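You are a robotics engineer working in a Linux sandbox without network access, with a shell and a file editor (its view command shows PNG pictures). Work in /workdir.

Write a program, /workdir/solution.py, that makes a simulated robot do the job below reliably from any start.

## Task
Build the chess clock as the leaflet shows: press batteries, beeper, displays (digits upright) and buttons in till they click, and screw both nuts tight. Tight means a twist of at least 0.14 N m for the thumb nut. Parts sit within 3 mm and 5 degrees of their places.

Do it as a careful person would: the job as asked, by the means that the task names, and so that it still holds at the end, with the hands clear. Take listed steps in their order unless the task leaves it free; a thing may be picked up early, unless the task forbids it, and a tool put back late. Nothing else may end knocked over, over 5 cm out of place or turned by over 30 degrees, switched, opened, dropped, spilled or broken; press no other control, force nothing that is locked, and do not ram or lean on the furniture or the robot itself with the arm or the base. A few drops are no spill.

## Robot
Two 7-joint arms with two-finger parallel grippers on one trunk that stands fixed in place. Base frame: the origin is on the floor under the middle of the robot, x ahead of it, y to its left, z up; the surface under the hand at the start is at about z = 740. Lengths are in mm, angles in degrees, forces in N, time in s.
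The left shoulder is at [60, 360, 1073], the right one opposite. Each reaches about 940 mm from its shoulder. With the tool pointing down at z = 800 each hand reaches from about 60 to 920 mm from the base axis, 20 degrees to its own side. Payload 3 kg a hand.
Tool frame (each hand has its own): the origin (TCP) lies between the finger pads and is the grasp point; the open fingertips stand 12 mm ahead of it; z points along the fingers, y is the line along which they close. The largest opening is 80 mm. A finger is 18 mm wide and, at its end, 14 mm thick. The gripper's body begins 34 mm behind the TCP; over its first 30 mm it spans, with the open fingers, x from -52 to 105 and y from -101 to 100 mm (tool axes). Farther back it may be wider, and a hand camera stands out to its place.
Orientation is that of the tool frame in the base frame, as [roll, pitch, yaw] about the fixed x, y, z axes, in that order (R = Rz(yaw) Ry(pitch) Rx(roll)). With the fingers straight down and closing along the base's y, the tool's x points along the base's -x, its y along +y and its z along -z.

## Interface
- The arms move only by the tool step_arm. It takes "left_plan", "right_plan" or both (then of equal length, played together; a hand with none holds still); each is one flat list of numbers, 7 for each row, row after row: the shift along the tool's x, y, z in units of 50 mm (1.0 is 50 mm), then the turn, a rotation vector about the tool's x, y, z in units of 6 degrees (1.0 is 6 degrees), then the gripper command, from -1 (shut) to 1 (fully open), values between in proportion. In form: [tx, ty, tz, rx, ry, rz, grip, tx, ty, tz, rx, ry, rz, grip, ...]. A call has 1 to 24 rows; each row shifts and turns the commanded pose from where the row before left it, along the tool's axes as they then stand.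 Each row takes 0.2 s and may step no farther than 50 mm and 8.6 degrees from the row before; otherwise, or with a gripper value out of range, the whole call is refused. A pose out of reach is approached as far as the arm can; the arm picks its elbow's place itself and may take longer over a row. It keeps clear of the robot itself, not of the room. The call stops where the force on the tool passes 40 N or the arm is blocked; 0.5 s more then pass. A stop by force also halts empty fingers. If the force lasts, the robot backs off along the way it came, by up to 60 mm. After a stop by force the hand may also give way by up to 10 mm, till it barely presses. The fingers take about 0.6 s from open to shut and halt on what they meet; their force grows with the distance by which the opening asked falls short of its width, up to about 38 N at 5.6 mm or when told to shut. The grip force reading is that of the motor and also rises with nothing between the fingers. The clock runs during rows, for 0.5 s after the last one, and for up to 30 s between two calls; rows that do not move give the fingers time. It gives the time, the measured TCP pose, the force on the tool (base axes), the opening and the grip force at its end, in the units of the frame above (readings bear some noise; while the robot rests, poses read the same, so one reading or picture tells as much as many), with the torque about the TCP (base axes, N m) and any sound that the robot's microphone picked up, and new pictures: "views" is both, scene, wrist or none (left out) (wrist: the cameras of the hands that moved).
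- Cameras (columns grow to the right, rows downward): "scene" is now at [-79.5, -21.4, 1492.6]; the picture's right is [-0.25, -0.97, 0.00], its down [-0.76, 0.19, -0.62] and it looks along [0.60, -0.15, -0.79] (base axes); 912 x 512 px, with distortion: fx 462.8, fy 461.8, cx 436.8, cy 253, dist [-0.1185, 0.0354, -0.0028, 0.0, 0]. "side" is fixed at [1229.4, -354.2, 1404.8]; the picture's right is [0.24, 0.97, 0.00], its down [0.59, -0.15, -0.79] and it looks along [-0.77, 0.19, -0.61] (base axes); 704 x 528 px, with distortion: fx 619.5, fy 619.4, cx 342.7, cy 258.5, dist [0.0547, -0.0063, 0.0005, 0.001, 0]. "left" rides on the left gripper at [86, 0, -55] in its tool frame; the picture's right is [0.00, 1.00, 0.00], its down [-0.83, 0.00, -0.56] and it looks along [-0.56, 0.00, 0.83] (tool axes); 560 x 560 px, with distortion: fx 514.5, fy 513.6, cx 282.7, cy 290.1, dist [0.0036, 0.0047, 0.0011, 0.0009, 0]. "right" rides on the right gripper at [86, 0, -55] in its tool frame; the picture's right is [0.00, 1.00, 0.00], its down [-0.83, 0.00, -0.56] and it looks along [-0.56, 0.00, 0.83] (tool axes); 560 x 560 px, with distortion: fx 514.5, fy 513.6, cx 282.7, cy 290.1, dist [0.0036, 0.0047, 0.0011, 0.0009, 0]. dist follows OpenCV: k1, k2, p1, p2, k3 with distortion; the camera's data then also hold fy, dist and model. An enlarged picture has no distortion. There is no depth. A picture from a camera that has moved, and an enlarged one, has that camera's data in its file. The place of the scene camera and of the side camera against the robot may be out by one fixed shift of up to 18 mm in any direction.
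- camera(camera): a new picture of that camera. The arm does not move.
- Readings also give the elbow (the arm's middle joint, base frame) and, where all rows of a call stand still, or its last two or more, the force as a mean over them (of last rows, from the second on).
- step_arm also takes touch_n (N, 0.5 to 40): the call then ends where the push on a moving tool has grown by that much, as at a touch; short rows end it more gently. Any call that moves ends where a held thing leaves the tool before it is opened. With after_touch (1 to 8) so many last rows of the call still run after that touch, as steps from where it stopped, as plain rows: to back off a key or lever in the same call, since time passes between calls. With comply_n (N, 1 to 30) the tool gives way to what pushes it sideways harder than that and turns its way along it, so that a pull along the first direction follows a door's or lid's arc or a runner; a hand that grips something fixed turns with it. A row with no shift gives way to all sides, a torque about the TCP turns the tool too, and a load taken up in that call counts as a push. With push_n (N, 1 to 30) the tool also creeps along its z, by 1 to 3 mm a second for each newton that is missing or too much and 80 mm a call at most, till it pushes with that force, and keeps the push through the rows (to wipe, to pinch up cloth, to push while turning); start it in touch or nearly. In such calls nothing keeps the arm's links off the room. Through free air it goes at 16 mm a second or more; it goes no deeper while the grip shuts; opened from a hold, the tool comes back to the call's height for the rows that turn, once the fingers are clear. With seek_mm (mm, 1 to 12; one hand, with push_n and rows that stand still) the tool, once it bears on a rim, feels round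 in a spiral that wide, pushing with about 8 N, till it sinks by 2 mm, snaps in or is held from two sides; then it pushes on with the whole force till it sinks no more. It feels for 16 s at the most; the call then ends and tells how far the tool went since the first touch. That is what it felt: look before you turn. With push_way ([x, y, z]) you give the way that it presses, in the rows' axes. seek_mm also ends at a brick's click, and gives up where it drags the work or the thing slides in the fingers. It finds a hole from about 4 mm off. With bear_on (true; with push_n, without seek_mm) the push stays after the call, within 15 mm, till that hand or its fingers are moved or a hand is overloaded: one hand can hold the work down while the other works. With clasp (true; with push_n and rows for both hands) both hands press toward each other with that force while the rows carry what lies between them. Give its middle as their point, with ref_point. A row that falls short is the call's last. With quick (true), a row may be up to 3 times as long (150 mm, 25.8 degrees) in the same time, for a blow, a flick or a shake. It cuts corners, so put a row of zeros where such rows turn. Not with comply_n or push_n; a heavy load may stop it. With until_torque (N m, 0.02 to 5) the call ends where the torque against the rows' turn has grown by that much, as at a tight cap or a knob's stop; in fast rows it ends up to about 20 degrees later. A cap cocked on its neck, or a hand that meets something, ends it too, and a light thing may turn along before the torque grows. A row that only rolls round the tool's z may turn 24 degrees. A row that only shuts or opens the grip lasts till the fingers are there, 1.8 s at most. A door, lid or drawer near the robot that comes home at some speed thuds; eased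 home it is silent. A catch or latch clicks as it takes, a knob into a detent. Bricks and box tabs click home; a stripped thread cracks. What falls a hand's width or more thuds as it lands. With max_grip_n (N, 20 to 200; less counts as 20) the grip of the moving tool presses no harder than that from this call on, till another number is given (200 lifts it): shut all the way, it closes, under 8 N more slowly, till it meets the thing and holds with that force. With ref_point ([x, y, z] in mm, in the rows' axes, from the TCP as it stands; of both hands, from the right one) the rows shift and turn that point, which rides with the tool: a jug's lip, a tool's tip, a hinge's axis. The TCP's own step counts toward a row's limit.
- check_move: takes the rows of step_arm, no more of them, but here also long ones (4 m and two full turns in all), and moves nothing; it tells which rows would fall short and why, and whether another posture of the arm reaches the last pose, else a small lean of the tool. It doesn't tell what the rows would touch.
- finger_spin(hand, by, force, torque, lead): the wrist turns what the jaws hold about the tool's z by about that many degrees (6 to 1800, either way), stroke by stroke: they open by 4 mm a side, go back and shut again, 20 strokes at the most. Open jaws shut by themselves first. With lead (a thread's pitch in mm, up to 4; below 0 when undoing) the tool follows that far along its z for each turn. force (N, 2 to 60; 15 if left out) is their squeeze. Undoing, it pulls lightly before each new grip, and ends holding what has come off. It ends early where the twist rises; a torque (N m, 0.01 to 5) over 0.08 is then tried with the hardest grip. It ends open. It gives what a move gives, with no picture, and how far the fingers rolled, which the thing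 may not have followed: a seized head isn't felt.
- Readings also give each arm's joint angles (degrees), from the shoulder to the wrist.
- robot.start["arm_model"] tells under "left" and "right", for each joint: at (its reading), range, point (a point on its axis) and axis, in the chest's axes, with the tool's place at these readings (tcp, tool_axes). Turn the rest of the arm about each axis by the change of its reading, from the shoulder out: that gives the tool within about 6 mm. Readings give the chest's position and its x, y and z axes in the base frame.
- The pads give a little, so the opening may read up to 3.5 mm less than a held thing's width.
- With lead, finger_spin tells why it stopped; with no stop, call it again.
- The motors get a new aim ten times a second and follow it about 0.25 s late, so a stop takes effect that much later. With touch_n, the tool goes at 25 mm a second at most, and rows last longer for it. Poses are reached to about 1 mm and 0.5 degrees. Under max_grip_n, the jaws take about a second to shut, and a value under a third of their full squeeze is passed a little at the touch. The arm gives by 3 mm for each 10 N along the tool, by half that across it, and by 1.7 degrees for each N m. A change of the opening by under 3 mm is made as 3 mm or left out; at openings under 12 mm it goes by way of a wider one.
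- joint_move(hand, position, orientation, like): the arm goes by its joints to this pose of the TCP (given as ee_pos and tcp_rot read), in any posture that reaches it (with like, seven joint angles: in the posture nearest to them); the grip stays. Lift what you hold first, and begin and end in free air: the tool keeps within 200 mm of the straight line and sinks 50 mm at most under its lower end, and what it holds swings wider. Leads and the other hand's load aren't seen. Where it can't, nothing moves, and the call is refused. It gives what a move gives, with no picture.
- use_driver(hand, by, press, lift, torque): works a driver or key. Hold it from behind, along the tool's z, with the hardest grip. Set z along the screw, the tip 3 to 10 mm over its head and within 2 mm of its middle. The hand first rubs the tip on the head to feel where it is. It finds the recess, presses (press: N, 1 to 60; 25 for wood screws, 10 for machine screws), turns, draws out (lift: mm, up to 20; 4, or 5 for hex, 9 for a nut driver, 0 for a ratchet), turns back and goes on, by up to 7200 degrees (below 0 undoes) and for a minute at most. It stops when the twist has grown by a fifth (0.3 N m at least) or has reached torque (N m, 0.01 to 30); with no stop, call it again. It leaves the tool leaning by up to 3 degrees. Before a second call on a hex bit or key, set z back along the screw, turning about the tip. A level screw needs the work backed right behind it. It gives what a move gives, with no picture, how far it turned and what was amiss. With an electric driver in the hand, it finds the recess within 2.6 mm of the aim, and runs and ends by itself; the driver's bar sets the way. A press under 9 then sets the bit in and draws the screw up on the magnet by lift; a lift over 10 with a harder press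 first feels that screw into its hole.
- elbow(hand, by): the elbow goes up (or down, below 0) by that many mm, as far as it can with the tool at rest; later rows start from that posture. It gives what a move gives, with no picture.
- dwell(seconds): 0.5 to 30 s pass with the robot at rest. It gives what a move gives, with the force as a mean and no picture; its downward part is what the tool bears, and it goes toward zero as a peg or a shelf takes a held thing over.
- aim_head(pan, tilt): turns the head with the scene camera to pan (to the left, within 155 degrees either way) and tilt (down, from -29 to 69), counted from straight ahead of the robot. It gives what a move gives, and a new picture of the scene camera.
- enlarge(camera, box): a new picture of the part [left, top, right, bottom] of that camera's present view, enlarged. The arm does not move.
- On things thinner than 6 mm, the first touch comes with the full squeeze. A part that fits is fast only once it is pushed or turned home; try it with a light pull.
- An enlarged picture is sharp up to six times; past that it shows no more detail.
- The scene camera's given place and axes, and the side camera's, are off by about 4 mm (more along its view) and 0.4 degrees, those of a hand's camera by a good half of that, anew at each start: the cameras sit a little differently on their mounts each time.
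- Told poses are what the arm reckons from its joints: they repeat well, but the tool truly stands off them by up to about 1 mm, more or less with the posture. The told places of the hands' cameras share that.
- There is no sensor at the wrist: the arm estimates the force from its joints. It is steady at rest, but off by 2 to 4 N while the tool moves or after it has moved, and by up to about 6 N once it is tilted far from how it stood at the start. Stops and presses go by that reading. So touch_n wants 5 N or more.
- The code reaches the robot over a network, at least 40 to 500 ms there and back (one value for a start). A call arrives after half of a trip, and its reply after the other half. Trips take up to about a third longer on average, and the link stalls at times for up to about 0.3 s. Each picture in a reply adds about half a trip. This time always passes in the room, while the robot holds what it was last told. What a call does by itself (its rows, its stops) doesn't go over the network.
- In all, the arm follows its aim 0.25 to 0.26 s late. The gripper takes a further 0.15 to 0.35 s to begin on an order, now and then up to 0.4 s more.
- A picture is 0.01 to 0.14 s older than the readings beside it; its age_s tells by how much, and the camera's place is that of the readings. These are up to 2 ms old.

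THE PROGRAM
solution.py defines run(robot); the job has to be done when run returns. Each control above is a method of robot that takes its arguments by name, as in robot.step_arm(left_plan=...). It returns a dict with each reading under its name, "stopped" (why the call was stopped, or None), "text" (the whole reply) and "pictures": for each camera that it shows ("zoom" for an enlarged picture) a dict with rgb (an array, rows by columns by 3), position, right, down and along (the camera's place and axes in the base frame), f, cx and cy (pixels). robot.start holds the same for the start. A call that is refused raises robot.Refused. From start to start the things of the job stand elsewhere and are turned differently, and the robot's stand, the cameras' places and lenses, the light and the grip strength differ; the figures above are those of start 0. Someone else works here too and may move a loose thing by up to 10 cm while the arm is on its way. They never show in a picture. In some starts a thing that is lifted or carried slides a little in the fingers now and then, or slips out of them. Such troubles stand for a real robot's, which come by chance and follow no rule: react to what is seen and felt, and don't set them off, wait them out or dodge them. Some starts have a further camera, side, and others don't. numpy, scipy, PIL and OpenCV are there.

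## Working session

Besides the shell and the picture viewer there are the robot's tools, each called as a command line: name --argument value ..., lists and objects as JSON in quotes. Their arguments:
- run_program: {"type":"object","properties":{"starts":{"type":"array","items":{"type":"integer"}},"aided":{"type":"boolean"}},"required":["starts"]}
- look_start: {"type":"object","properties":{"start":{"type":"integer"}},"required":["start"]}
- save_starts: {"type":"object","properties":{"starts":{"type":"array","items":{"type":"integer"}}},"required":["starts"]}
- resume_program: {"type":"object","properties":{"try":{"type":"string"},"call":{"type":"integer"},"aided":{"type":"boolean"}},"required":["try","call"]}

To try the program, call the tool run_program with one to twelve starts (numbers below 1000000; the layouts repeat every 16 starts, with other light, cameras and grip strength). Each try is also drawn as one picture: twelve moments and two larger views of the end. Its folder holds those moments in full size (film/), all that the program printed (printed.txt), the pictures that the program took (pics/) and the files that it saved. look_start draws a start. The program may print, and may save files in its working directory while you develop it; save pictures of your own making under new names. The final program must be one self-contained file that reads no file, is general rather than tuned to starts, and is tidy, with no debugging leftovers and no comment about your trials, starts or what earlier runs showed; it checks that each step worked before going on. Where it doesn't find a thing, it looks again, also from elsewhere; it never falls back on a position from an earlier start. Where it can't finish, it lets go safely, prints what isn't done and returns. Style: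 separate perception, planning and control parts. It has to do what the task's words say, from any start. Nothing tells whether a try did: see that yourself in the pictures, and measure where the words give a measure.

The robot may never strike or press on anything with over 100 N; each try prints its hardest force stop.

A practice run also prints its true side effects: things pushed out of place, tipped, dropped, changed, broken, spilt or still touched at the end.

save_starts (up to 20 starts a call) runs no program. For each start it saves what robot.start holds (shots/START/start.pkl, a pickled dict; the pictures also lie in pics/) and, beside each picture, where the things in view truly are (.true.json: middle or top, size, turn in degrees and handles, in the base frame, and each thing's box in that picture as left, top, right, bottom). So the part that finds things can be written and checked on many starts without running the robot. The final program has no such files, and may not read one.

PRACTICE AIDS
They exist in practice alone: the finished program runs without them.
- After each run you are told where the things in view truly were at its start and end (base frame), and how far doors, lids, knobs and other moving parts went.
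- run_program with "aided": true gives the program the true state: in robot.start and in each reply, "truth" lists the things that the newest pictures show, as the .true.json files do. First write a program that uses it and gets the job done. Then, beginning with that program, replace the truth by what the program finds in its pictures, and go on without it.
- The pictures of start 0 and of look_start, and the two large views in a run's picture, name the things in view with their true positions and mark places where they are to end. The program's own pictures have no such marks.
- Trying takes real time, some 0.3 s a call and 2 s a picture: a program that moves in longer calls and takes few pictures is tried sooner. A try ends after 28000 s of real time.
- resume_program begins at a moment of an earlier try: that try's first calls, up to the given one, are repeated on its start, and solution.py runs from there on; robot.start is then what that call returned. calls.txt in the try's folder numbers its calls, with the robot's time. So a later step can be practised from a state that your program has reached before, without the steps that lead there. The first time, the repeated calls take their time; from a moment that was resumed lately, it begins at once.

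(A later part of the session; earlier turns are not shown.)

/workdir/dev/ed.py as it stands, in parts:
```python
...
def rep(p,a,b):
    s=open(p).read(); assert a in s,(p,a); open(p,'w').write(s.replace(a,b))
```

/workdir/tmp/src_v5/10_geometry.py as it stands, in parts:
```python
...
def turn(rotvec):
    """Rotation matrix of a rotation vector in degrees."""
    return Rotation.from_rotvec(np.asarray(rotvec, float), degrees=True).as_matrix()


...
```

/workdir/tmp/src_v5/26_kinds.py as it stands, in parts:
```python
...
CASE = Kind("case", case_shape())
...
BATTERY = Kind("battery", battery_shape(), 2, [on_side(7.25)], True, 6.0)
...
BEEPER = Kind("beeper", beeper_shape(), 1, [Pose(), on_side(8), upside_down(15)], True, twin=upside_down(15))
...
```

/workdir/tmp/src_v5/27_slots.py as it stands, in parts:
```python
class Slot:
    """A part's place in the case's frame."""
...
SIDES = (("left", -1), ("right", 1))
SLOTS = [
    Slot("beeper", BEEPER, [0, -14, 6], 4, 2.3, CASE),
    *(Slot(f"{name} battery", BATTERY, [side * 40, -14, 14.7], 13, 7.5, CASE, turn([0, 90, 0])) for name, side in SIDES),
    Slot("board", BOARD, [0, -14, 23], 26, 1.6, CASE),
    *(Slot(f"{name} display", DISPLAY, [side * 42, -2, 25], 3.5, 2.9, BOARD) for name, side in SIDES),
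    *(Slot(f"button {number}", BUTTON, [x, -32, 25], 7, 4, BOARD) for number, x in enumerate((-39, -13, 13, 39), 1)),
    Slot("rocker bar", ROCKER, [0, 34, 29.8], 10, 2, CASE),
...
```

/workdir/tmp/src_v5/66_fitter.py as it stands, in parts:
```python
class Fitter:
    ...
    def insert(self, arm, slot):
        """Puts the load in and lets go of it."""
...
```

```bash
cd /workdir; python - <<'E'
import sys; sys.path.insert(0,'dev')
from ed import rep
rep('src/27_slots.py','''    Slot("beeper", BEEPER, [0, -14, 6], 4, 2.3, CASE),
    *(Slot(f"{name} battery", BATTERY, [side * 40, -14, 14.7], 13, 7.5, CASE, turn([0, 90, 0])) for name, side in SIDES),
''','''    *(Slot(f"{name} battery", BATTERY, [side * 40, -14, 14.7], 13, 7.5, CASE, turn([0, 90, 0]))
      for name, side in SIDES),
    Slot("beeper", BEEPER, [0, -14, 6], 4, 2.3, CASE),
''')
E
grep -n "SLOTS\[" src/*.py; cat src/00_head.py src/10_geometry.py src/20_shape.py
```

```text
"""Builds the chess clock of the leaflet with a two-armed robot.

Lengths are in mm, angles in degrees, forces in N.  The file has five parts: geometry,
shapes (what the parts look like), perception, planning and control; the job itself is
at the end.
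"""

import contextlib
import copy
import functools
import itertools

import cv2
import numpy as np
from scipy.spatial.transform import Rotation


# ======================================================================================
# Geometry
# ======================================================================================

X_AXIS, Y_AXIS, Z_AXIS = np.eye(3)


def unit(v):
    v = np.asarray(v, float)
    return v / np.maximum(np.linalg.norm(v, axis=-1, keepdims=True), 1e-9)


def turn(rotvec):
    """Rotation matrix of a rotation vector in degrees."""
    return Rotation.from_rotvec(np.asarray(rotvec, float), degrees=True).as_matrix()


def turn_of(rot):
    """Rotation vector, in degrees, of a rotation matrix."""
    return Rotation.from_matrix(rot).as_rotvec(degrees=True)


def angle_between(a, b):
    return float(np.degrees(np.arccos(np.clip(unit(a) @ unit(b), -1.0, 1.0))))


def wrap(angle, period=360.0):
    return (angle + period / 2) % period - period / 2


def heading(v):
    return float(np.degrees(np.arctan2(v[1], v[0])))


def level(angle):
    """Horizontal unit vector with the given heading."""
    return np.array([np.cos(np.radians(angle)), np.sin(np.radians(angle)), 0.0])


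def shortest_turn(a, b):
    """The smallest rotation that takes direction a to direction b."""
    axis = np.cross(unit(a), unit(b))
    if np.linalg.norm(axis) < 1e-9:
        axis = np.cross(a, X_AXIS if abs(unit(a)[0]) < 0.9 else Y_AXIS)
    return turn(unit(axis) * angle_between(a, b))


class Pose:
    """A rigid transform: position p and rotation matrix R."""

    def __init__(self, p=(0, 0, 0), rot=None):
        self.p = np.array(p, float)
        self.R = np.eye(3) if rot is None else np.array(rot, float)

    def __matmul__(self, other):
        return Pose(self.R @ other.p + self.p, self.R @ other.R)

    def __call__(self, points):
        return np.asarray(points, float) @ self.R.T + self.p

    def __repr__(self):
        return f"at {np.round(self.p, 1)}, turned {self.yaw:.1f}, tilted {self.tilt:.1f}"

    def inverse(self):
        return Pose(-self.R.T @ self.p, self.R.T)

    def shifted(self, shift):
        return Pose(self.p + np.asarray(shift, float), self.R)

    def lifted(self, height):
        return self.shifted([0, 0, height])

    def advanced(self, distance):
        """Shifted along its own z."""
        return self.shifted(self.R[:, 2] * distance)

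    def nudged(self, step):
        """Shifted by step[:3] and turned about its own origin by step[3:] (outer axes)."""
        return Pose(self.p + step[:3], turn(step[3:]) @ self.R)

    def offset_from(self, other):
        """The step for which other.nudged(step) is this pose."""
        return np.r_[self.p - other.p, turn_of(self.R @ other.R.T)]

    def towards(self, other, share):
        return self.nudged(other.offset_from(self) * share)

    @property
    def yaw(self):
        return heading(self.R[:, 0])

    @property
    def tilt(self):
        return angle_between(self.R[:, 2], Z_AXIS)


def flat_pose(p, yaw):
    return Pose(p, turn([0, 0, yaw]))


def tool_axes(yaw, lean=0.0):
    """Fingers down. At yaw 0 the hand camera is nearest the robot; lean raises the camera."""
    return turn([0, 0, yaw]) @ np.diag([-1.0, 1.0, -1.0]) @ turn([0, lean, 0])


# ======================================================================================
# Shapes: the edges, the bulk and the colours of every part, each in its own frame
# ======================================================================================


class Shape:
    """Sampled edges to match against pictures, and coloured boxes and upright rods as bulk."""

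    def __init__(self, colour, spacing):
        self.colour, self.spacing = colour, spacing
        self.points, self.tangents = np.zeros((0, 3)), np.zeros((0, 3))
        self.fillets = np.zeros((0, 3))     # from each point to the axis of its edge's rounding
        self.curve_of = np.zeros(0, int)
        self.flanks = []                    # x, y, (radius, z), (radius, z)
        self.boxes = np.zeros((0, 2, 3))    # lowest and highest corner
        self.rods = np.zeros((0, 5))        # x, y, radius, lowest z, highest z
        self.box_colours, self.rod_colours = [], []
        self.marks = []                     # a dark and a light point, to tell its ends apart

    def _curve(self, points, tangents, fillets=0.0):
        number = self.curve_of.max(initial=-1) + 1
        self.points = np.vstack([self.points, points])
        self.tangents = np.vstack([self.tangents, tangents])
        self.fillets = np.vstack([self.fillets, np.zeros_like(points) + fillets])
        self.curve_of = np.r_[self.curve_of, np.full(len(points), number)]

    def _shares(self, length):
        count = max(2, int(round(length / self.spacing)))
        return (np.arange(count) + 1.0) / (count + 1)

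    def line(self, a, b, fillet=0.0):
        a, b = np.array(a, float), np.array(b, float)
        shares = self._shares(np.linalg.norm(b - a))
        self._curve(a + shares[:, None] * (b - a), np.tile(unit(b - a), (len(shares), 1)), fillet)

    def rect(self, x, y, length, width, z, corner=0.0, radius=0.0):
        """A level rectangle; its edges are rounded as a top's, or with a radius below zero as a bottom's."""
        dx, dy = length / 2, width / 2
        for side in (-1, 1):
            inward = -side * abs(radius)
            self.line([x - dx + corner, y + side * dy, z], [x + dx - corner, y + side * dy, z], [0, inward, -radius])
            self.line([x + side * dx, y - dy + corner, z], [x + side * dx, y + dy - corner, z], [inward, 0, -radius])

    def ring(self, x, y, radius, z):
        count = max(12, int(2 * np.pi * radius / self.spacing))
        angles = np.arange(count) * 2 * np.pi / count
        cos, sin, zero = np.cos(angles), np.sin(angles), np.zeros(count)
        self._curve(np.c_[x + radius * cos, y + radius * sin, zero + z], np.c_[-sin, cos, zero])

    def uprights(self, x, y, length, width, low, high, radius=0.0):
        for sx, sy in itertools.product((-1, 1), repeat=2):
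            place = [x + sx * length / 2, y + sy * width / 2]
            self.line([*place, low], [*place, high], [-sx * radius, -sy * radius, 0])

    def box(self, x, y, length, width, low, high, colour=None):
        corners = [[x - length / 2, y - width / 2, low], [x + length / 2, y + width / 2, high]]
        self.boxes = np.concatenate([self.boxes, [corners]])
        self.box_colours.append(colour or self.colour)

    def rod(self, x, y, radius, low, high, colour=None):
        self.rods = np.vstack([self.rods, [x, y, radius, low, high]])
        self.rod_colours.append(colour or self.colour)

    def block(self, x, y, length, width, low, high, colour=None, radius=0.0):
        """A box with its top and upright edges, rounded to that radius."""
        self.box(x, y, length, width, low, high, colour)
        self.rect(x, y, length, width, high, radius=radius)
        self.uprights(x, y, length, width, low, high, radius)

    def patch(self, x, y, length, width, z, colour):
        """A rectangle of another colour on a top face."""
        self.box(x, y, length, width, z - 0.05, z + 0.05, colour)
        self.rect(x, y, length, width, z)

    def spot(self, x, y, radius, z, colour):
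        """A circle of another colour, or the mouth of a hole, on a top or bottom face."""
        self.rod(x, y, radius, z - 0.05, z + 0.05, colour)
        self.ring(x, y, radius, z)

    def lathe(self, x, y, profile, rims, colour=None):
        """A solid of revolution from (radius, z) corners, z rising; rims are those that show."""
        for index in rims:
            self.ring(x, y, *profile[index])
        for (r0, z0), (r1, z1) in zip(profile, profile[1:]):
            if z1 > z0:
                self.rod(x, y, min(r0, r1), z0, z1, colour)
            if z1 - z0 > 1.5:
                self.flanks.append((x, y, (r0, z0), (r1, z1)))

    def include(self, other, pose):
        """Adds another shape at a pose that is square to this one's axes, or nearly so."""
        for number in np.unique(other.curve_of):
            own = other.curve_of == number
            self._curve(pose(other.points[own]), other.tangents[own] @ pose.R.T, other.fillets[own] @ pose.R.T)
        boxes = list(zip(other.boxes, other.box_colours))
        for (x, y, radius, low, high), colour in zip(other.rods, other.rod_colours):
            if pose.tilt < 10:
                self.rod(*pose([x, y, 0])[:2], radius, low + pose.p[2], high + pose.p[2], colour)
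            else:
                boxes.append((np.array([[x, y, low], [x, y, high]]) + np.outer([-0.8, 0.8], [radius, radius, 0]), colour))
        for corners, colour in boxes:
            middle, size = pose(corners.mean(0)), np.abs(pose.R.round()) @ (corners[1] - corners[0])
            self.box(*middle[:2], *size[:2], middle[2] - size[2] / 2, middle[2] + size[2] / 2, colour)
        if pose.tilt < 10:
            self.flanks += [(*pose([x, y, 0])[:2], (r0, z0 + pose.p[2]), (r1, z1 + pose.p[2]))
                            for x, y, (r0, z0), (r1, z1) in other.flanks]

    def probes(self):
        """Points on the edges and corners, for measuring gaps."""
        corners = [list(itertools.product(*box.T)) for box in self.boxes]
        rims = [[x, y, z] + radius * level(angle) for x, y, radius, *heights in self.rods
                for z in heights for angle in range(0, 360, 45)]
        return np.vstack([self.points[::2], *corners, *rims])

    def bounds(self):
        """The lowest and highest corner of a box round the whole shape."""
        x, y, radius, low, high = self.rods.T
        corners = np.vstack([*self.boxes, np.c_[x - radius, y - radius, low],
                             np.c_[x + radius, y + radius, high]])
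        return corners.min(0), corners.max(0)

    @property
    def corners(self):
        return np.array(list(itertools.product(*zip(*self.bounds))))

    def edges(self, eye):
        """Points and tangents of all edges and of the flanks' outlines, and how far rounding shifts each."""
        across = unit(np.cross(self.tangents, self.points - eye))
        facing = (across * self.fillets).sum(1, keepdims=True)
        radius = np.linalg.norm(self.fillets, axis=1, keepdims=True) / np.sqrt(2)
        shifts = np.where(np.abs(facing) > radius, self.fillets - np.sign(facing) * radius * across, 0.3 * self.fillets)
        points, tangents = [self.points], [self.tangents]
        for x, y, (r0, z0), (r1, z1) in self.flanks:
            sight = eye - [x, y, z0]
            cosine = (r0 + (r1 - r0) / (z1 - z0) * sight[2]) / max(np.hypot(sight[0], sight[1]), 1e-6)
            shares = self._shares(z1 - z0)[:, None]
            for side in (-1, 1) if abs(cosine) < 0.9 else ():
                out = level(heading(sight) + side * np.degrees(np.arccos(cosine)))
                a, b = [x, y, z0] + r0 * out, [x, y, z1] + r1 * out
                points.append(a + shares * (b - a))
                tangents.append(np.tile(unit(b - a), (len(shares), 1)))
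        points = np.vstack(points)
        return points, np.vstack(tangents), np.pad(shifts, ((0, len(points) - len(shifts)), (0, 0)))

    def entries(self, eye, rays, skin=0.0):
        """For each ray and each solid, less its skin, how far along the ray it begins."""
        rays = np.where(np.abs(rays) < 1e-9, 1e-9, rays)
        low, high = self.boxes[:, 0] + skin - eye, self.boxes[:, 1] - skin - eye
        enter, leave = 0.0, np.where((low < high).all(1), np.inf, -np.inf)
        for axis in range(3):
            near, far = low[:, axis] / rays[:, axis, None], high[:, axis] / rays[:, axis, None]
            enter, leave = np.maximum(enter, np.minimum(near, far)), np.minimum(leave, np.maximum(near, far))
        boxes = np.where(enter < leave, enter, np.inf)
        start = eye[:2] - self.rods[:, :2]
        a = (rays[:, :2] ** 2).sum(1)[:, None]
        b = rays[:, :2] @ start.T
        square = b * b - a * ((start ** 2).sum(1) - (self.rods[:, 2] - skin) ** 2)
        root = np.sqrt(np.maximum(square, 0))
        low, high = self.rods[:, 3] + skin - eye[2], self.rods[:, 4] - skin - eye[2]
        near, far = low / rays[:, 2:], high / rays[:, 2:]
        enter = np.maximum(np.maximum((-b - root) / a, np.minimum(near, far)), 0)
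        leave = np.minimum((-b + root) / a, np.maximum(near, far))
        return np.hstack([boxes, np.where((enter < leave) & (low < high), enter, np.inf)])

    def hides(self, eye, points, skin=0.12):
        """Which points lie behind the bulk as seen from eye."""
        return (self.entries(eye, points - eye, skin) < 1).any(1)

    def colours_along(self, eye, rays):
        """The name of the colour that each ray meets; an empty one where it passes by."""
        entries = self.entries(eye, rays)
        names = np.array(self.box_colours + self.rod_colours)
        return np.where(np.isfinite(entries).any(1), names[entries.argmin(1)], "")

    def distance(self, points):
        """How far each point is from the bulk; below zero inside it."""
        middle, half = self.boxes.mean(1), (self.boxes[:, 1] - self.boxes[:, 0]) / 2
        beyond = np.abs(points[:, None] - middle) - half
        boxes = np.linalg.norm(np.maximum(beyond, 0), axis=2) + np.minimum(beyond.max(2), 0)
        radial = np.linalg.norm(points[:, None, :2] - self.rods[:, :2], axis=2) - self.rods[:, 2]
        axial = np.maximum(self.rods[:, 3] - points[:, 2:], points[:, 2:] - self.rods[:, 4])
        rods = np.hypot(np.maximum(radial, 0), np.maximum(axial, 0)) + np.minimum(np.maximum(radial, axial), 0)
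        return np.hstack([boxes, rods]).min(1)
```

```bash
cd /workdir; cat src/25_parts.py src/28_palette.py
```

```text
def case_shape():
    """Origin under the middle; x to the clock's right, y to its back."""
    shape = Shape("red", 2.5)
    shape.box(0, 0, 170, 100, 0, 6)
    shape.rect(0, 0, 169.9, 99.9, 26)
    shape.rect(0, 0, 164.1, 94.1, 26)
    shape.uprights(0, 0, 169.9, 99.9, 2, 26)
    shape.ring(0, -14, 10.15, 10)
    shape.ring(0, -14, 8.2, 10)
    for side in (-1, 1):
        shape.box(0, side * 48.5, 170, 3, 0, 26)
        shape.box(side * 83.5, 0, 3, 100, 0, 26)
        shape.lathe(side * 73, -32, [(5, 6), (5, 23)], [1])
        shape.lathe(side * 73, -32, [(2.5, 23), (2.5, 47.5), (1.5, 49)], [], "any")
        shape.block(side * 54, 34, 5.8, 9.6, 6, 24)
        shape.box(0, 34 + side * 8.1, 11.8, 4.3, 6, 27.8)
        for x in (20, 73):
            shape.block(side * x, 12, 5.7, 5.7, 6, 23)
        for x in (13.6, 66.4):
            shape.block(side * x, -14, 1.75, 10, 6, 19.9, "any")
        for x in (23, 57):
            shape.box(side * x, -14, 5.7, 20, 6, 7, "black")
            for y in (-23.2, -4.8):
                shape.block(side * x, y, 5.7, 2.8, 6, 15.6, "black")
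        for y in (25.9, 42.1):
            shape.block(side * 4.2, y, 3.4, 4.3, 27.8, 34)
    return shape


def cover_shape():
    shape = Shape("red", 2.5)
    shape.block(0, 0, 170, 100, 0, 15)
    shape.box(0, 34, 128, 24, 15, 28)
    shape.box(0, 34, 140, 12, 15, 28)
    for z in (15, 28):
        shape.rect(0, 34, 139.8, 23.9, z, 7)
    for side, colour in ((-1, "white"), (1, "black")):
        shape.patch(side * 42, -2, 60.4, 26.4, 15, "other")
        shape.patch(side * 30, 34, 14, 14, 28, colour)
        shape.spot(side * 50, 34, 4.6, 28, "other")
        for x, radius in ((13, 7.4), (39, 7.4), (73, 3)):
            shape.spot(side * x, -32, radius, 15, "other")
    return shape


def board_shape():
    shape = Shape("green", 2.0)
    shape.box(0, 0, 160, 60, 0, 2)
    shape.rect(0, 0, 160, 60, 2, 3)
    shape.block(0, 12, 15.9, 24.1, 2, 14, "black", 0.5)
    for side in (-1, 1):
        shape.spot(side * 73, -18, 3, 2, "other")
        shape.patch(side * 42, 12, 44, 6, 2, "brass")
        for x in (13, 39):
            shape.lathe(side * x, -18, [(2.5, 2), (2.5, 8), (1.6, 9)], [2], "any")
        for end in (-1, 1):
            shape.block(side * 42 + end * 30.3, 12, 2, 28.6, 2, 5, "black")
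            for y in (-1.3, 25.3):
                shape.block(side * 42 + end * 20.8, y, 18, 2, 2, 5, "black")
    return shape


def display_shape():
    """Its marks lie on strokes of "5:00" where the face would be blank if it were upside down."""
    shape = Shape("black", 1.5)
    shape.block(0, 0, 58, 24, 0, 14, radius=1.1)
    shape.rect(0, 0, 58, 24, 0, radius=-1.1)
    shape.patch(0, 0, 54.9, 20.9, 14, "glass")
    shape.box(0, 0, 40, 15, 14, 14.1, "any")
    for x, y in ((6.6, 1.8), (17.6, 2.0), (10.8, -3.0), (-14.0, 1.2)):
        shape.marks.append(([x, y, 14.2], [-x, -y, 14.2]))
    return shape


def battery_shape():
    shape = Shape("orange", 1.2)
    shape.lathe(0, 0, [(7.25, -21), (7.25, 21)], [0, 1])
    shape.lathe(0, 0, [(7.25, -25.05), (7.25, -21)], [0], "any")
    shape.lathe(0, 0, [(7.25, 21), (7.25, 25.05)], [1], "any")
    for end in (-1, 1):
        shape.ring(0, 0, 6.9, end * 25.1)
    return shape


def beeper_shape():
    shape = Shape("black", 1.0)
    shape.lathe(0, 0, [(7.4, 0), (8, 1), (8, 14.3), (7.4, 15)], [1, 2, 3])
    shape.spot(0, 0, 1.6, 15, "any")
    shape.marks = [(4 * level(angle) + 15.2 * Z_AXIS, 15.2 * Z_AXIS) for angle in range(0, 360, 90)]
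    return shape


GROOVE_Z = 7.05


def button_shape():
    """The hole is at the lower end, and a fine groove runs round it."""
    shape = Shape("cream", 0.8)
    shape.lathe(0, 0, [(6.1, 0), (6.5, 0.4), (6.5, 20), (5.05, 22)], [0, 1, 3])
    shape.spot(0, 0, 3.5, 0, "any")
    shape.ring(0, 0, 6.5, GROOVE_Z)
    for angle in range(0, 360, 60):
        shape.marks.append((level(angle) - 0.2 * Z_AXIS, 4.8 * level(angle) - 0.2 * Z_AXIS))
    return shape


def nut_shape():
    shape = Shape("brass", 1.0)
    shape.lathe(0, 0, [(5.8, 0), (5.8, 4.1), (9.9, 4.1), (9.9, 13.5), (9.55, 14)], [0, 2, 3, 4])
    for z in (0, 14):
        shape.spot(0, 0, 2.8, z, "any")
    return shape


def plunger_shape(colour):
    shape = Shape(colour, 1.0)
    shape.lathe(0, 0, [(3, 0), (4, 1.3), (4, 25)], [1], "any")
    shape.lathe(0, 0, [(11, 25), (11, 35), (9, 37)], [0, 1, 2])
    return shape


def rocker_shape():
    """Origin in the middle of the axle, which runs along y."""
    shape = Shape("white", 2.0)
    shape.block(0, 0, 119.9, 9.9, -5, 5, radius=0.75)
    shape.rect(0, 0, 119.9, 9.9, -5, radius=-0.75)
    shape.box(0, 0, 4, 20, -2, 2, "any")
    shape.spacing = 0.6
    for x, z, side in itertools.product((-2, 2), (-2, 2), (-1, 1)):
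        shape.line([x, side * 5, z], [x, side * 9.5, z], [-x, 0, -z])
    return shape


def square_tray_shape():
    shape = Shape("wood", 4.0)
    shape.block(0, 0, 220, 210, 0, 8)
    for x in (-57, 57):
        shape.block(x, 63, 7.5, 48, 8, 17)
    for x in (-58, 39):
        shape.block(x, 1, 40, 14, 8, 12)
    for x, y in itertools.product((-68, 9), (-39.3, -58)):
        shape.block(x, y, 30, 3, 8, 12)
    return shape


def long_tray_shape():
    shape = Shape("wood", 4.0)
    shape.block(0, 0, 270, 150, 0, 8)
    for x in (-100, -20):
        shape.block(x, 38, 6, 20, 8, 15)
    for x in (53, 108):
        shape.lathe(x, 38, [(8, 8), (8, 18)], [1])
        shape.spot(x, 38, 4.5, 18, "any")
    return shape


def leaflet_shape():
    """The printed plate, with its origin at the middle of its foot."""
    shape = Shape("paper", 8.0)
    shape.box(0, 151, 423, 302, -3, 0)
    shape.rect(0, 151, 423, 302, 0)
    shape.box(0, 150, 380, 250, 0, 0.1, "any")
    return shape


FINGERTIP = 12.0


@functools.cache
def fingers_shape(opening):
    """The two fingers in the tool frame."""
    shape = Shape("black", 2.5)
    for side in (-1, 1):
        for width, inner, outer, low, high in ((18, 0, 14, -6, FINGERTIP), (20, 5, 20, -15, -6), (22, 7, 25, -34, -15)):
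            shape.block(0, side * (opening + inner + outer) / 2, width, outer - inner, low, high)
    return shape


@functools.cache
def hand_shape(opening):
    """The fingers with the gripper's body, its camera and the wrist."""
    shape = Shape("black", 10.0)
    shape.include(fingers_shape(opening), Pose())
    shape.block(0, 0, 46, 202, -44, -34)
    shape.block(0, 0, 62, 202, -112, -44)
    shape.block(-40, 0, 24, 40, -86, -45)
    shape.block(93, 0, 32, 30, -88, -52)
    shape.block(55, 0, 60, 12, -102, -70)
    shape.block(0, 0, 96, 184, -150, -112)
    shape.lathe(0, 0, [(65, -270), (65, -150)], [0, 1])
    return shape


# ======================================================================================
# Perception: colours, pictures, and the finding and fitting of shapes in them
# ======================================================================================

# Shades of each colour, as tints (see below) relative to the table's: weight, middle, spread.
SHADES = [
    ("table", 0.77, (0.004, -0.002, -0.04), (0.019, 0.016, 0.21)),
    ("table", 0.23, (0.009, -0.009, -0.35), (0.024, 0.018, 0.36)),
    ("wood", 0.44, (0.342, -0.456, 0.09), (0.020, 0.027, 0.18)),
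    ("wood", 0.39, (0.311, -0.396, 0.08), (0.018, 0.029, 0.27)),
    ("wood", 0.17, (0.360, -0.489, -0.72), (0.040, 0.074, 0.44)),
    ("red", 0.28, (0.643, -0.110, -0.41), (0.166, 0.020, 0.29)),
    ("red", 0.40, (1.053, -0.092, -0.64), (0.107, 0.020, 0.21)),
    ("red", 0.33, (1.107, -0.038, -1.49), (0.379, 0.058, 0.39)),
    ("green", 0.20, (-0.224, -0.383, -0.25), (0.122, 0.078, 0.28)),
    ("green", 0.35, (-0.656, -0.614, -0.71), (0.102, 0.048, 0.19)),
    ("green", 0.44, (-0.904, -0.694, -0.89), (0.053, 0.026, 0.18)),
    ("glass", 0.46, (0.109, -0.259, 0.27), (0.016, 0.029, 0.18)),
    ("glass", 0.54, (0.098, -0.279, 0.12), (0.016, 0.018, 0.23)),
    ("black", 0.45, (0.167, -0.111, -0.90), (0.028, 0.024, 0.30)),
    ("black", 0.21, (0.262, -0.268, -1.37), (0.127, 0.118, 0.37)),
    ("black", 0.33, (0.016, -0.002, -1.57), (0.048, 0.037, 0.30)),
    ("orange", 0.38, (0.555, -0.871, -0.16), (0.037, 0.191, 0.29)),
    ("orange", 0.62, (0.623, -1.532, -0.56), (0.023, 0.243, 0.29)),
    ("brass", 0.49, (0.415, -1.109, -0.35), (0.024, 0.100, 0.31)),
    ("brass", 0.27, (0.240, -0.904, -0.87), (0.034, 0.162, 0.19)),
    ("brass", 0.24, (0.449, -1.316, -1.03), (0.059, 0.120, 0.30)),
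    ("brass", 0.10, (0.200, -0.700, 0.60), (0.040, 0.200, 0.25)),
    ("cream", 0.47, (0.209, -0.257, 0.38), (0.015, 0.020, 0.22)),
    ("cream", 0.36, (0.210, -0.266, 0.22), (0.017, 0.021, 0.25)),
    ("cream", 0.18, (0.165, -0.214, -0.39), (0.053, 0.063, 0.27)),
    ("white", 0.65, (0.181, -0.162, 0.45), (0.016, 0.016, 0.22)),
    ("white", 0.17, (0.206, -0.183, -0.21), (0.078, 0.061, 0.27)),
    ("white", 0.18, (0.297, -0.340, -0.37), (0.019, 0.030, 0.17)),
]
# How far the second colour passes for the first, as it does in shade or in glare.
LIKENESS = {
    ("white", "cream"): 0.7, ("cream", "white"): 0.7, ("glass", "white"): 0.6, ("glass", "cream"): 0.5,
    ("paper", "white"): 1.0, ("paper", "cream"): 1.0, ("paper", "wood"): 0.7, ("paper", "black"): 0.7,
}
COLOURS = list(dict.fromkeys(name for name, *_ in [*SHADES, *LIKENESS]))


def tints(rgb):
    """Red against green, blue against green, and brightness, all as logarithms."""
    log = np.log(np.asarray(rgb, np.float32) + 6)
    return np.stack([log[..., 0] - log[..., 1], log[..., 2] - log[..., 1], log.mean(-1)], -1)


class Palette:
    """Tells colours apart for one camera, whose cast it takes from the blue table."""

    MIDDLES = np.array([middle for _, _, middle, _ in SHADES], np.float32)
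    SPREADS = np.array([spread for *_, spread in SHADES], np.float32)
    WEIGHTS = np.array([weight for _, weight, *_ in SHADES], np.float32)
    MEMBERS = np.array([[LIKENESS.get((colour, name), name == colour) for colour in COLOURS]
                        for name, *_ in SHADES], np.float32)

    def __init__(self, rgb):
        pixels = tints(cv2.blur(rgb, (5, 5))[::3, ::3]).reshape(-1, 3)
        pixels = pixels[pixels[:, 2] > np.percentile(pixels[:, 2], 90) - 0.9]
        blueness = pixels[:, 1] - pixels[:, 0]
        self.cast = np.median(pixels[np.abs(blueness - np.percentile(blueness, 90)) < 0.03], axis=0)
        for _ in range(3):
            near = np.linalg.norm(pixels[:, :2] - self.cast[:2], axis=1) < 0.05
            self.cast = np.median(pixels[near], axis=0)

    def shares(self, rgb):
        """For each pixel, how well it passes for each of COLOURS."""
        tint = (tints(rgb) - self.cast).reshape(-1, 3)
        sharp = self.SPREADS ** -2
        square = tint ** 2 @ sharp.T - 2 * tint @ (self.MIDDLES * sharp).T + (self.MIDDLES ** 2 * sharp).sum(1)
        density = (1 + square / 7) ** -5 * self.WEIGHTS / self.SPREADS.prod(1)
        return (density @ self.MEMBERS / (density.sum(1, keepdims=True) + 0.3)).reshape(*np.shape(rgb)[:-1], -1)


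def colour_weights(names, own):
    """Turns colour names into weights on COLOURS; the ground round a part is 'not its own'."""
    weights = (np.asarray(names)[..., None] == np.array(COLOURS)).astype(np.float32)
    weights[np.isin(names, ("", "other")), COLOURS.index(own)] = -1
    return weights
```

```bash
cd /workdir; cat src/30_view.py src/32_search.py src/34_calibrate.py
```

```text
class View:
    """An undistorted picture with its camera; correction is the camera's error on its mount."""

    def __init__(self, picture, correction=None, palette=None):
        self.focal = np.array([picture["f"], picture.get("fy", picture["f"])], float)
        self.centre = np.array([picture["cx"], picture["cy"]], float)
        self.rgb = np.ascontiguousarray(picture["rgb"])
        if "dist" in picture:
            matrix = np.diag([*self.focal, 1.0])
            matrix[:2, 2] = self.centre
            self.rgb = cv2.undistort(self.rgb, matrix, np.array(picture["dist"], float))
        self.size = np.array(self.rgb.shape[1::-1])
        self.told = camera_pose(picture)
        self.camera = self.told @ (correction or Pose())
        self.smooth = cv2.GaussianBlur(self.rgb.astype(np.float32), (0, 0), 0.8)
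        self.palette = palette or Palette(self.rgb)
        self.screens = []                   # (shape, pose) of things that hide parts of the view

    def screened(self, screens):
        """The same view with more things in the way."""
        view = copy.copy(self)
        view.screens = self.screens + screens
        return view

    def project(self, points):
        local = self.camera.inverse()(points)
        return local[..., :2] / np.maximum(local[..., 2:], 1e-3) * self.focal + self.centre

    def rays(self, pixels):
        """Directions through the pixels, each one unit deep."""
        flat = (np.asarray(pixels, float) - self.centre) / self.focal
        return np.concatenate([flat, np.ones_like(flat[..., :1])], -1) @ self.camera.R.T

    def at_height(self, pixels, z):
        rays = self.rays(pixels)
        return self.camera.p + rays * ((z - self.camera.p[2]) / rays[..., 2:])

    def depth(self, points):
        return (np.asarray(points, float) - self.camera.p) @ self.camera.R[:, 2]

    def scale(self, point):
        """Pixels per mm at that point."""
        return float(self.focal[0] / max(self.depth(point), 1.0))

    def contains(self, pixels, margin=0.0):
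        return ((pixels >= margin) & (pixels <= self.size - 1 - margin)).all(-1)

    def hidden(self, points, skin=-0.6):
        covered = np.zeros(len(points), bool)
        for shape, pose in self.screens:
            inverse = pose.inverse()
            covered |= shape.hides(inverse(self.camera.p), inverse(points), skin)
        return covered

    def shows(self, points):
        points = np.atleast_2d(points)
        return self.contains(self.project(points)) & ~self.hidden(points)

    def expected_colours(self, shape, pose, pixels):
        """The colours that the shape would give these pixels."""
        names = shape.colours_along(pose.inverse()(self.camera.p), self.rays(pixels.reshape(-1, 2)) @ pose.R)
        return names.reshape(pixels.shape[:-1])

    def colours(self, pixels):
        return self.palette.shares(sample(self.smooth, pixels))


def camera_pose(picture):
    axes = np.array([picture["right"], picture["down"], picture["along"]], float).T
    left, _, right = np.linalg.svd(axes)
    return Pose(picture["position"], left @ right)


def stitched(pictures):
    """One picture from enlarged parts of the same view."""
    focal = float(np.median([picture["f"] for picture in pictures]))
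    spans = [np.array([[0, 0], np.array(picture["rgb"].shape[1::-1]) - 1]) - [picture["cx"], picture["cy"]]
             for picture in pictures]
    corners = np.vstack([span * focal / picture["f"] for span, picture in zip(spans, pictures)])
    centre, size = -corners.min(0), np.ptp(corners, axis=0).astype(int)
    rgb = np.zeros((size[1], size[0], 3), np.uint8)
    for picture in pictures:
        gain = focal / picture["f"]
        shift = centre - gain * np.array([picture["cx"], picture["cy"]])
        cv2.warpAffine(np.ascontiguousarray(picture["rgb"]), np.c_[gain * np.eye(2), shift], size.tolist(),
                       rgb, cv2.INTER_LINEAR, cv2.BORDER_TRANSPARENT)
    return {**pictures[0], "rgb": rgb, "f": focal, "cx": centre[0], "cy": centre[1]}


def sample(image, pixels):
    """Bilinear values of an image at a two-dimensional array of pixel places."""
    pixels = pixels.astype(np.float32)
    return cv2.remap(image, pixels[..., 0], pixels[..., 1], cv2.INTER_LINEAR,
                     borderMode=cv2.BORDER_REPLICATE)


def pixel_grid(low, high, step):
    return np.stack(np.meshgrid(np.arange(low[0], high[0], step), np.arange(low[1], high[1], step)), -1)


class Edges:
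    """The edge points of a shape that a view shows, and where the picture has their edges."""

    def __init__(self, view, shape, pose):
        self.view, self.shape, self.pose = view, shape, pose
        self.scale = view.scale(pose.p)
        eye = pose.inverse()(view.camera.p)
        sharp, tangents, shifts = shape.edges(eye)
        points = sharp + shifts
        pixels = view.project(pose(points))
        along = view.project(pose(points + 0.1 * tangents)) - pixels
        keep = view.contains(pixels, 4) & (np.linalg.norm(along, axis=1) > 0.025 * self.scale)
        keep[keep] = ~shape.hides(eye, sharp[keep]) & ~view.hidden(pose(sharp[keep]))
        self.points, self.pixels = points[keep], pixels[keep]
        self.normals = unit(along[keep]) @ np.array([[0.0, 1.0], [-1.0, 0.0]])
        self.found = np.zeros(len(self.points))
        self.weights = np.zeros(len(self.points))

    def __len__(self):
        return len(self.points)

    def _profiles(self, offsets, breadth):
        sideways = self.normals[:, ::-1] * [1, -1]
        line = self.pixels[:, None] + offsets[None, :, None] * self.normals[:, None]
        return sum(sample(self.view.smooth, line + shift * sideways[:, None])
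                   for shift in (-breadth, 0, breadth)) / 3

    def match_colour(self, reach):
        """Finds along each normal, within reach (mm), where the colours change as they should."""
        sides = [self.view.expected_colours(self.shape, self.pose, self.pixels + step * self.scale * self.normals)
                 for step in (-0.7, 0.7)]
        before, after = (np.maximum(colour_weights(names, self.shape.colour), 0) for names in sides)
        pitch = max(0.6, reach * self.scale / 14)
        depth = max(3, int(round(1.2 * self.scale / pitch)))
        count = int(np.ceil(reach * self.scale / pitch)) + depth
        offsets = (np.arange(2 * count) - count + 0.5) * pitch
        profile = np.einsum("pok,pk->po", self.view.palette.shares(self._profiles(offsets, 1.0)), before - after)
        sums = np.pad(np.cumsum(profile, 1), ((0, 0), (1, 0)))
        drop = (2 * sums[:, depth:-depth] - sums[:, :-2 * depth] - sums[:, 2 * depth:]) / depth
        places = np.arange(depth - count, count - depth + 1) * pitch
        best = (drop * np.exp(-0.7 * (places / (reach * self.scale)) ** 2)).argmax(1)
        self.found = places[best]
        self.weights = np.clip((drop[np.arange(len(best)), best] - 0.2) / 0.3, 0, 1)

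    def evidence(self, reach, pitch):
        """For each point and each offset along its normal (pixels), how clear a step lies there."""
        count = int(np.ceil(reach / pitch)) + 2
        profile = self._profiles(np.arange(-count, count + 1) * pitch, 1.5)
        slope = np.linalg.norm(profile[:, 2:] - profile[:, :-2], axis=2)
        peak = (slope[:, 1:-1] >= slope[:, :-2]) & (slope[:, 1:-1] > slope[:, 2:])
        excess = np.maximum(slope[:, 1:-1] - 2 * np.median(slope), 0)
        return peak * excess / (excess + 8)

    def match_contrast(self, reach):
        """Finds along each normal, within reach (mm), the clearest step in the picture."""
        reach = max(1.5, reach * self.scale)
        pitch = max(0.5, reach / 12)
        count = int(np.ceil(reach / pitch)) + 3
        offsets = np.arange(-count, count + 1) * pitch
        profile = self._profiles(offsets, 1.5)
        slope = np.linalg.norm(profile[:, 4:] - profile[:, :-4], axis=2)
        middle, places = slope[:, 1:-1], offsets[3:-3]
        peak = (middle >= slope[:, :-2]) & (middle > slope[:, 2:])
        best = (peak * np.sqrt(middle) * np.exp(-(places / reach) ** 2)).argmax(1)
        rows = np.arange(len(best))
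        before, top, after = slope[rows, best], slope[rows, best + 1], slope[rows, best + 2]
        bend = np.minimum(before - 2 * top + after, -1e-6)
        self.found = places[best] + pitch * np.clip((before - after) / (2 * bend), -0.5, 0.5)
        self.weights = peak[rows, best] * np.clip((top - 4.0) / 14.0, 0, 1)

    def misses(self, pose):
        """How far, in pixels, the edges at this pose lie from those found."""
        return ((self.view.project(pose(self.points)) - self.pixels) * self.normals).sum(1) - self.found

    def slopes(self, pose):
        """Change of the misses with a nudge of the pose."""
        view, world = self.view, pose(self.points)
        local = view.camera.inverse()(world)
        scaled = self.normals * view.focal / local[:, 2:]
        gradient = np.c_[scaled, -(scaled * local[:, :2]).sum(1) / local[:, 2]] @ view.camera.R.T
        return np.c_[gradient, np.radians(np.cross(world - pose.p, gradient))]

    def trust(self, misses, reach):
        """Least-squares weights that pass over stray matches; the wider the search, the less."""
        noise = max(0.6, 0.4 * reach * self.scale)
        return self.weights / (1 + (misses / noise) ** 2) ** 2 / (2 * noise) ** 2


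def matched_edges(views, shape, pose, by_colour, reach):
    """For each view that shows the shape, its edges with their matches."""
    edges = [seen for seen in (Edges(view, shape, pose) for view in views) if len(seen)]
    for seen in edges:
        (seen.match_colour if by_colour else seen.match_contrast)(reach)
    return edges


ROUGH_STAGES = [(True, 6.0), (True, 3.5), (True, 2.0), (True, 1.2)]
FINE_STAGES = [(False, 1.0), (False, 0.7), (False, 0.45), (False, 0.35)]


def fit(views, shape, pose, spread, stages=ROUGH_STAGES + FINE_STAGES, prior=None):
    """The pose at which the shape's edges meet the pictures'; spread is the doubt about prior."""
    prior, firmness = prior or pose, np.diag(np.asarray(spread, float) ** -2)
    for by_colour, reach in stages:
        edges = matched_edges(views, shape, pose, by_colour, reach)
        for _ in range(3):
            matrix, pull = firmness.copy(), firmness @ prior.offset_from(pose)
            for seen in edges:
                misses, slopes = seen.misses(pose), seen.slopes(pose)
                weighted = slopes.T * seen.trust(misses, reach)
                matrix += weighted @ slopes
                pull -= weighted @ misses
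            pose = pose.nudged(np.linalg.solve(matrix, pull))
    return pose


def edge_support(views, shape, pose):
    """The share of the shape's visible edges that the pictures bear out."""
    shares = [seen.weights * np.exp(-(seen.found / max(1.2, 0.4 * seen.scale)) ** 2)
              for seen in matched_edges(views, shape, pose, False, 0.8)]
    return float(np.concatenate(shares).mean()) if shares else 0.0


def vote(views, shape, pose, spread):
    """The pose, within about that spread, at which most of the shape's edges fall on the pictures'."""
    spread, pitch, half = np.asarray(spread, float), 0.15, 40
    edges = [seen for seen in (Edges(view, shape, pose) for view in views) if len(seen)]
    if not edges:
        return pose
    table = np.vstack([seen.evidence(half * pitch * seen.scale - 1e-6, pitch * seen.scale) for seen in edges])
    slopes = np.vstack([seen.slopes(pose) / seen.scale for seen in edges])
    every = len(table) // 400 + 1
    table, slopes = table[::every], slopes[::every]
    random, rows = np.random.default_rng(0), np.arange(len(table))
    best, scatter = np.zeros((1, 6)), np.diag(spread ** 2)
    for blur in (0.7, 0.5, 0.35, 0.25, 0.2):
        blurred = np.max([np.roll(table, step, 1) * np.exp(-0.5 * (step * pitch / blur) ** 2) for step in range(-9, 10)], 0)
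        steps = best[random.integers(len(best), size=3000)] + random.multivariate_normal(np.zeros(6), scatter, 3000)
        steps = np.vstack([best, np.zeros(6), steps])
        columns = np.round(steps @ slopes.T / pitch).astype(int).clip(-half, half) + half
        scores = blurred[rows, columns].mean(1) - 0.004 * ((steps / spread) ** 2).sum(1)
        best = steps[np.argsort(-scores)[:40]]
        scatter = np.linalg.inv(slopes.T @ slopes / len(slopes) / (0.3 * blur) ** 2 + np.diag(4 / spread ** 2))
    return pose.nudged(best[0])


def refine(views, shape, pose, spread):
    """The fit that begins where the vote falls."""
    return fit(views, shape, vote(views, shape, pose, spread), spread, FINE_STAGES[2:], pose)


class Sighting:
    """A pose of a kind of thing, and how well a view bears it out (1 is perfect)."""

    def __init__(self, view, kind, pose):
        self.pose = pose
        self.spot = view.at_height(view.project(pose(kind.middle)), TABLE_Z)     # the table's point behind it
        self.score = ((colour_support(view, kind, pose) + edge_support([view], kind.shape, pose)) / 2
                      + 0.1 * mark_support(view, kind.shape, pose))


class Stencil:
    """The colours that a shape gives a coarse grid of pixels, with a rim of ground round it."""

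    CELLS = 40

    def __init__(self, view, kind, pose):
        centre = pose(kind.middle)
        self.step = view.scale(centre) * kind.span / self.CELLS
        self.origin = view.project(centre)
        corners = (view.project(pose(kind.shape.corners)) - self.origin) / self.step
        self.low = np.floor(corners.min(0).clip(-self.CELLS)).astype(int) - 3
        self.cells = pixel_grid(self.low, corners.max(0).clip(None, self.CELLS) + 4, 1)
        self.pixels = self.origin + self.step * self.cells
        names = view.expected_colours(kind.shape, pose, self.pixels)
        near = cv2.dilate((names != "").astype(np.uint8), np.ones((5, 5), np.uint8)) > 0
        self.weights = colour_weights(names, kind.shape.colour) * near[..., None]
        groups = [(names == name) & near for name in np.unique(names) if name != "any"]
        whole = sum(np.sqrt(group.sum()) for group in groups if (self.weights[group] > 0).any())
        for group in groups:
            own = (self.weights[group] > 0).any()
            self.weights[group] /= np.sqrt(group.sum()) * whole if own else 1.6 * max(group.sum(), 20)


def visible_colours(view, pixels, depth):
    """Colour shares at the pixels, and which of the pixels show things at that depth at all."""
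    points = view.camera.p + depth * view.rays(pixels.reshape(-1, 2))
    free = view.contains(pixels) & ~view.hidden(points).reshape(pixels.shape[:-1])
    return view.colours(pixels), free


def colour_support(view, kind, pose):
    """How well the colours in the picture agree with the shape at that pose."""
    stencil = Stencil(view, kind, pose)
    shares, free = visible_colours(view, stencil.pixels, view.depth(pose(kind.middle)))
    seen = np.maximum(stencil.weights[free], 0).sum()
    return float((stencil.weights * shares)[free].sum() / max(seen, 0.4))


def mark_support(view, shape, pose):
    """From -1 to 1: whether the shape's dark marks are there, if the view can show them."""
    contrasts = []
    for pair in shape.marks:
        pair = np.array(pair, float)
        if view.shows(pose(pair)).all() and not shape.hides(pose.inverse()(view.camera.p), pair, 0).any():
            dark, light = tints(sample(view.smooth, view.project(pose(pair))[None]))[0, :, 2]
            contrasts.append(np.clip((light - dark) / 0.2 - 1, -1, 1))
    return float(np.mean(contrasts)) if contrasts else 0.0


def rest_poses(kind, rest):
    yaws = [0] if kind.round and rest.tilt % 180 < 1 else kind.yaws
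    return [flat_pose([0, 0, 0], yaw) @ rest for yaw in yaws]


def stencil_matches(view, kind, pixel, floor, reach, poses):
    """For each resting pose, its best place within reach (mm) of a pixel, with its score."""
    matches, seen = [], {}
    for pose in poses:
        middle = pose(kind.middle)
        level_z = floor + middle[2]
        centre = view.at_height(pixel, level_z)
        stencil = Stencil(view, kind, pose.shifted(centre - middle))
        shift = int(reach * Stencil.CELLS / kind.span) + 1
        edge = Stencil.CELLS + 5 + shift
        if round(level_z) not in seen:
            pixels = pixel + stencil.step * pixel_grid([-edge] * 2, [edge + 1] * 2, 1)
            shares, free = visible_colours(view, pixels, view.depth(centre))
            seen[round(level_z)] = np.where(free[..., None], shares, np.float32(0.3))
        left, top = stencil.low + edge - shift
        rows, columns = np.array(stencil.weights.shape[:2]) + 2 * shift
        window = seen[round(level_z)][top:top + rows, left:left + columns]
        scores = sum(cv2.matchTemplate(np.ascontiguousarray(window[..., index]),
                                       np.ascontiguousarray(stencil.weights[..., index]), cv2.TM_CCORR)
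                     for index in np.flatnonzero(stencil.weights.any((0, 1))))
        _, score, _, cell = cv2.minMaxLoc(scores)
        found = view.at_height(pixel + stencil.step * (np.array(cell) - shift), level_z)
        matches.append((score, pose.shifted(found - middle)))
    return matches


ASKEW = 12.0                                # the tilt of a thing that has come to lie on others


def resting_spread(kind, sway):
    return [10, 10, 0.4 + sway * kind.span / 200, sway, sway, 15]


def stages_for(kind):
    """Matching stages that begin with a reach to suit the kind's size."""
    wide = [(True, kind.span * share) for share in (0.06, 0.04) if kind.span * share > 6]
    return wide + [stage for stage in ROUGH_STAGES if stage[1] < kind.span / 7] + FINE_STAGES[:3]


def settled(view, kind, pose):
    """The sighting that a rough pose leads to; askew only if it will not do as it rests."""
    sighting = Sighting(view, kind, fit([view], kind.shape, pose, resting_spread(kind, kind.sway), stages_for(kind)))
    if 0.2 < sighting.score < 0.62 and kind in PARTS:
        askew = Sighting(view, kind, fit([view], kind.shape, pose, resting_spread(kind, ASKEW), stages_for(kind)))
        askew.score -= 0.05
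        return max(sighting, askew, key=lambda rival: rival.score)
    return sighting


def best_near(view, kind, pixel, floor, reach):
    """The best sighting of a kind within reach (mm) of a pixel, resting on that floor."""
    rivals = []
    for rest in kind.rests:
        matches = stencil_matches(view, kind, pixel, floor, reach, rest_poses(kind, rest))
        score, pose = max(matches, key=lambda match: match[0])
        rivals.append((score, pose, rest))
        turned = [match for match in matches if abs(wrap(turn_of(match[1].R @ pose.R.T)[2])) > 150]
        if turned and kind is not BATTERY and kind is not ROCKER:
            rivals.append((*max(turned, key=lambda match: match[0]), rest))
    bar = max(0.2, max(rival[0] for rival in rivals) - 0.2)
    sightings = []
    for score, pose, rest in rivals:
        if score >= bar:
            sightings.append(settled(view, kind, pose))
            sightings[-1].score -= 0.0 if rest is kind.rests[0] else 0.03
    return max(sightings, key=lambda sighting: sighting.score, default=None)


class ColourMap:
    """A view's colours at a coarse pitch, with what is already accounted for struck out."""

    def __init__(self, view, pitch):
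        self.view = view
        self.step = pitch * view.scale(view.at_height(view.size / 2, TABLE_Z))
        self.pixels = pixel_grid([0, 0], view.size, self.step)
        self.shares = view.colours(self.pixels)
        self.open = np.ones(self.pixels.shape[:2], bool)

    def strike(self, shape, pose, grounds=(), margin=2):
        """Strikes out a thing, but for those of its colours on which another thing would show."""
        corners = self.view.project(pose(shape.corners))
        inside = np.ones_like(self.open)
        if self.view.depth(pose(shape.corners)).min() > 1:
            inside = ((self.pixels >= corners.min(0)) & (self.pixels <= corners.max(0))).all(-1)
        covered = np.zeros(self.open.shape, np.uint8)
        covered[inside] = ~np.isin(self.view.expected_colours(shape, pose, self.pixels[inside]), ("", *grounds))
        self.open &= cv2.dilate(covered, np.ones((2 * margin + 1,) * 2, np.uint8)) == 0

    def blobs(self, colour, least):
        """Middle pixel and size (mm) of each patch of that colour with at least that area (mm2)."""
        mask = ((cv2.blur(self.shares[..., COLOURS.index(colour)], (3, 3)) > 0.45) & self.open).astype(np.uint8)
        _, _, stats, middles = cv2.connectedComponentsWithStats(mask)
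        found = []
        for (*_, width, height, area), middle in zip(stats[1:], middles[1:]):
            pixel = middle * self.step
            pitch = self.step / self.view.scale(self.view.at_height(pixel, TABLE_Z))
            if area * pitch ** 2 >= least:
                found.append((pixel, max(width, height) * pitch))
        return found


def calibrate(views, targets, doubt):
    """A camera's error on its mount, known to doubt (mm), and the poses of what it sees.

    Each target is a shape, its rough pose and the spread of that pose.
    """
    spreads = [[doubt] * 3 + [0.4] * 3] + [[0.2] * 3 + [0.04] * 3] * len(views)
    spreads += [spread for _, _, spread in targets]
    firmness = np.array(spreads, float).ravel() ** -2
    state, first_target = np.zeros((len(spreads), 6)), 1 + len(views)
    start = views[0].told.inverse() @ views[0].camera

    def arrange():
        correction = start.nudged(state[0])
        for view, error in zip(views, state[1:]):
            view.camera = view.told.nudged(error) @ correction
        return correction, [pose.nudged(step) for (_, pose, _), step in zip(targets, state[first_target:])]

    for by_colour, reach in ROUGH_STAGES + FINE_STAGES:
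        matches = [(index, seen) for index, pose in enumerate(arrange()[1])
                   for seen in matched_edges(views, targets[index][0], pose, by_colour, reach)]
        for _ in range(3):
            poses = arrange()[1]
            matrix, pull = np.diag(firmness), -firmness * state.ravel()
            for index, seen in matches:
                misses, camera = seen.misses(poses[index]), seen.view.camera
                slopes = np.zeros((len(seen), *state.shape))
                slopes[:, first_target + index] = seen.slopes(poses[index])
                shift = -slopes[:, first_target + index, :3]
                swing = np.radians(np.cross(poses[index](seen.points) - camera.p, shift))
                slopes[:, 0] = np.c_[shift @ seen.view.told.R, swing @ seen.view.told.R]
                slopes[:, 1 + views.index(seen.view)] = np.c_[shift, swing]
                slopes = slopes.reshape(len(seen), -1)
                weighted = slopes.T * seen.trust(misses, reach)
                matrix += weighted @ slopes
                pull -= weighted @ misses
            state += np.linalg.solve(matrix, pull).reshape(state.shape)
    return arrange()
```

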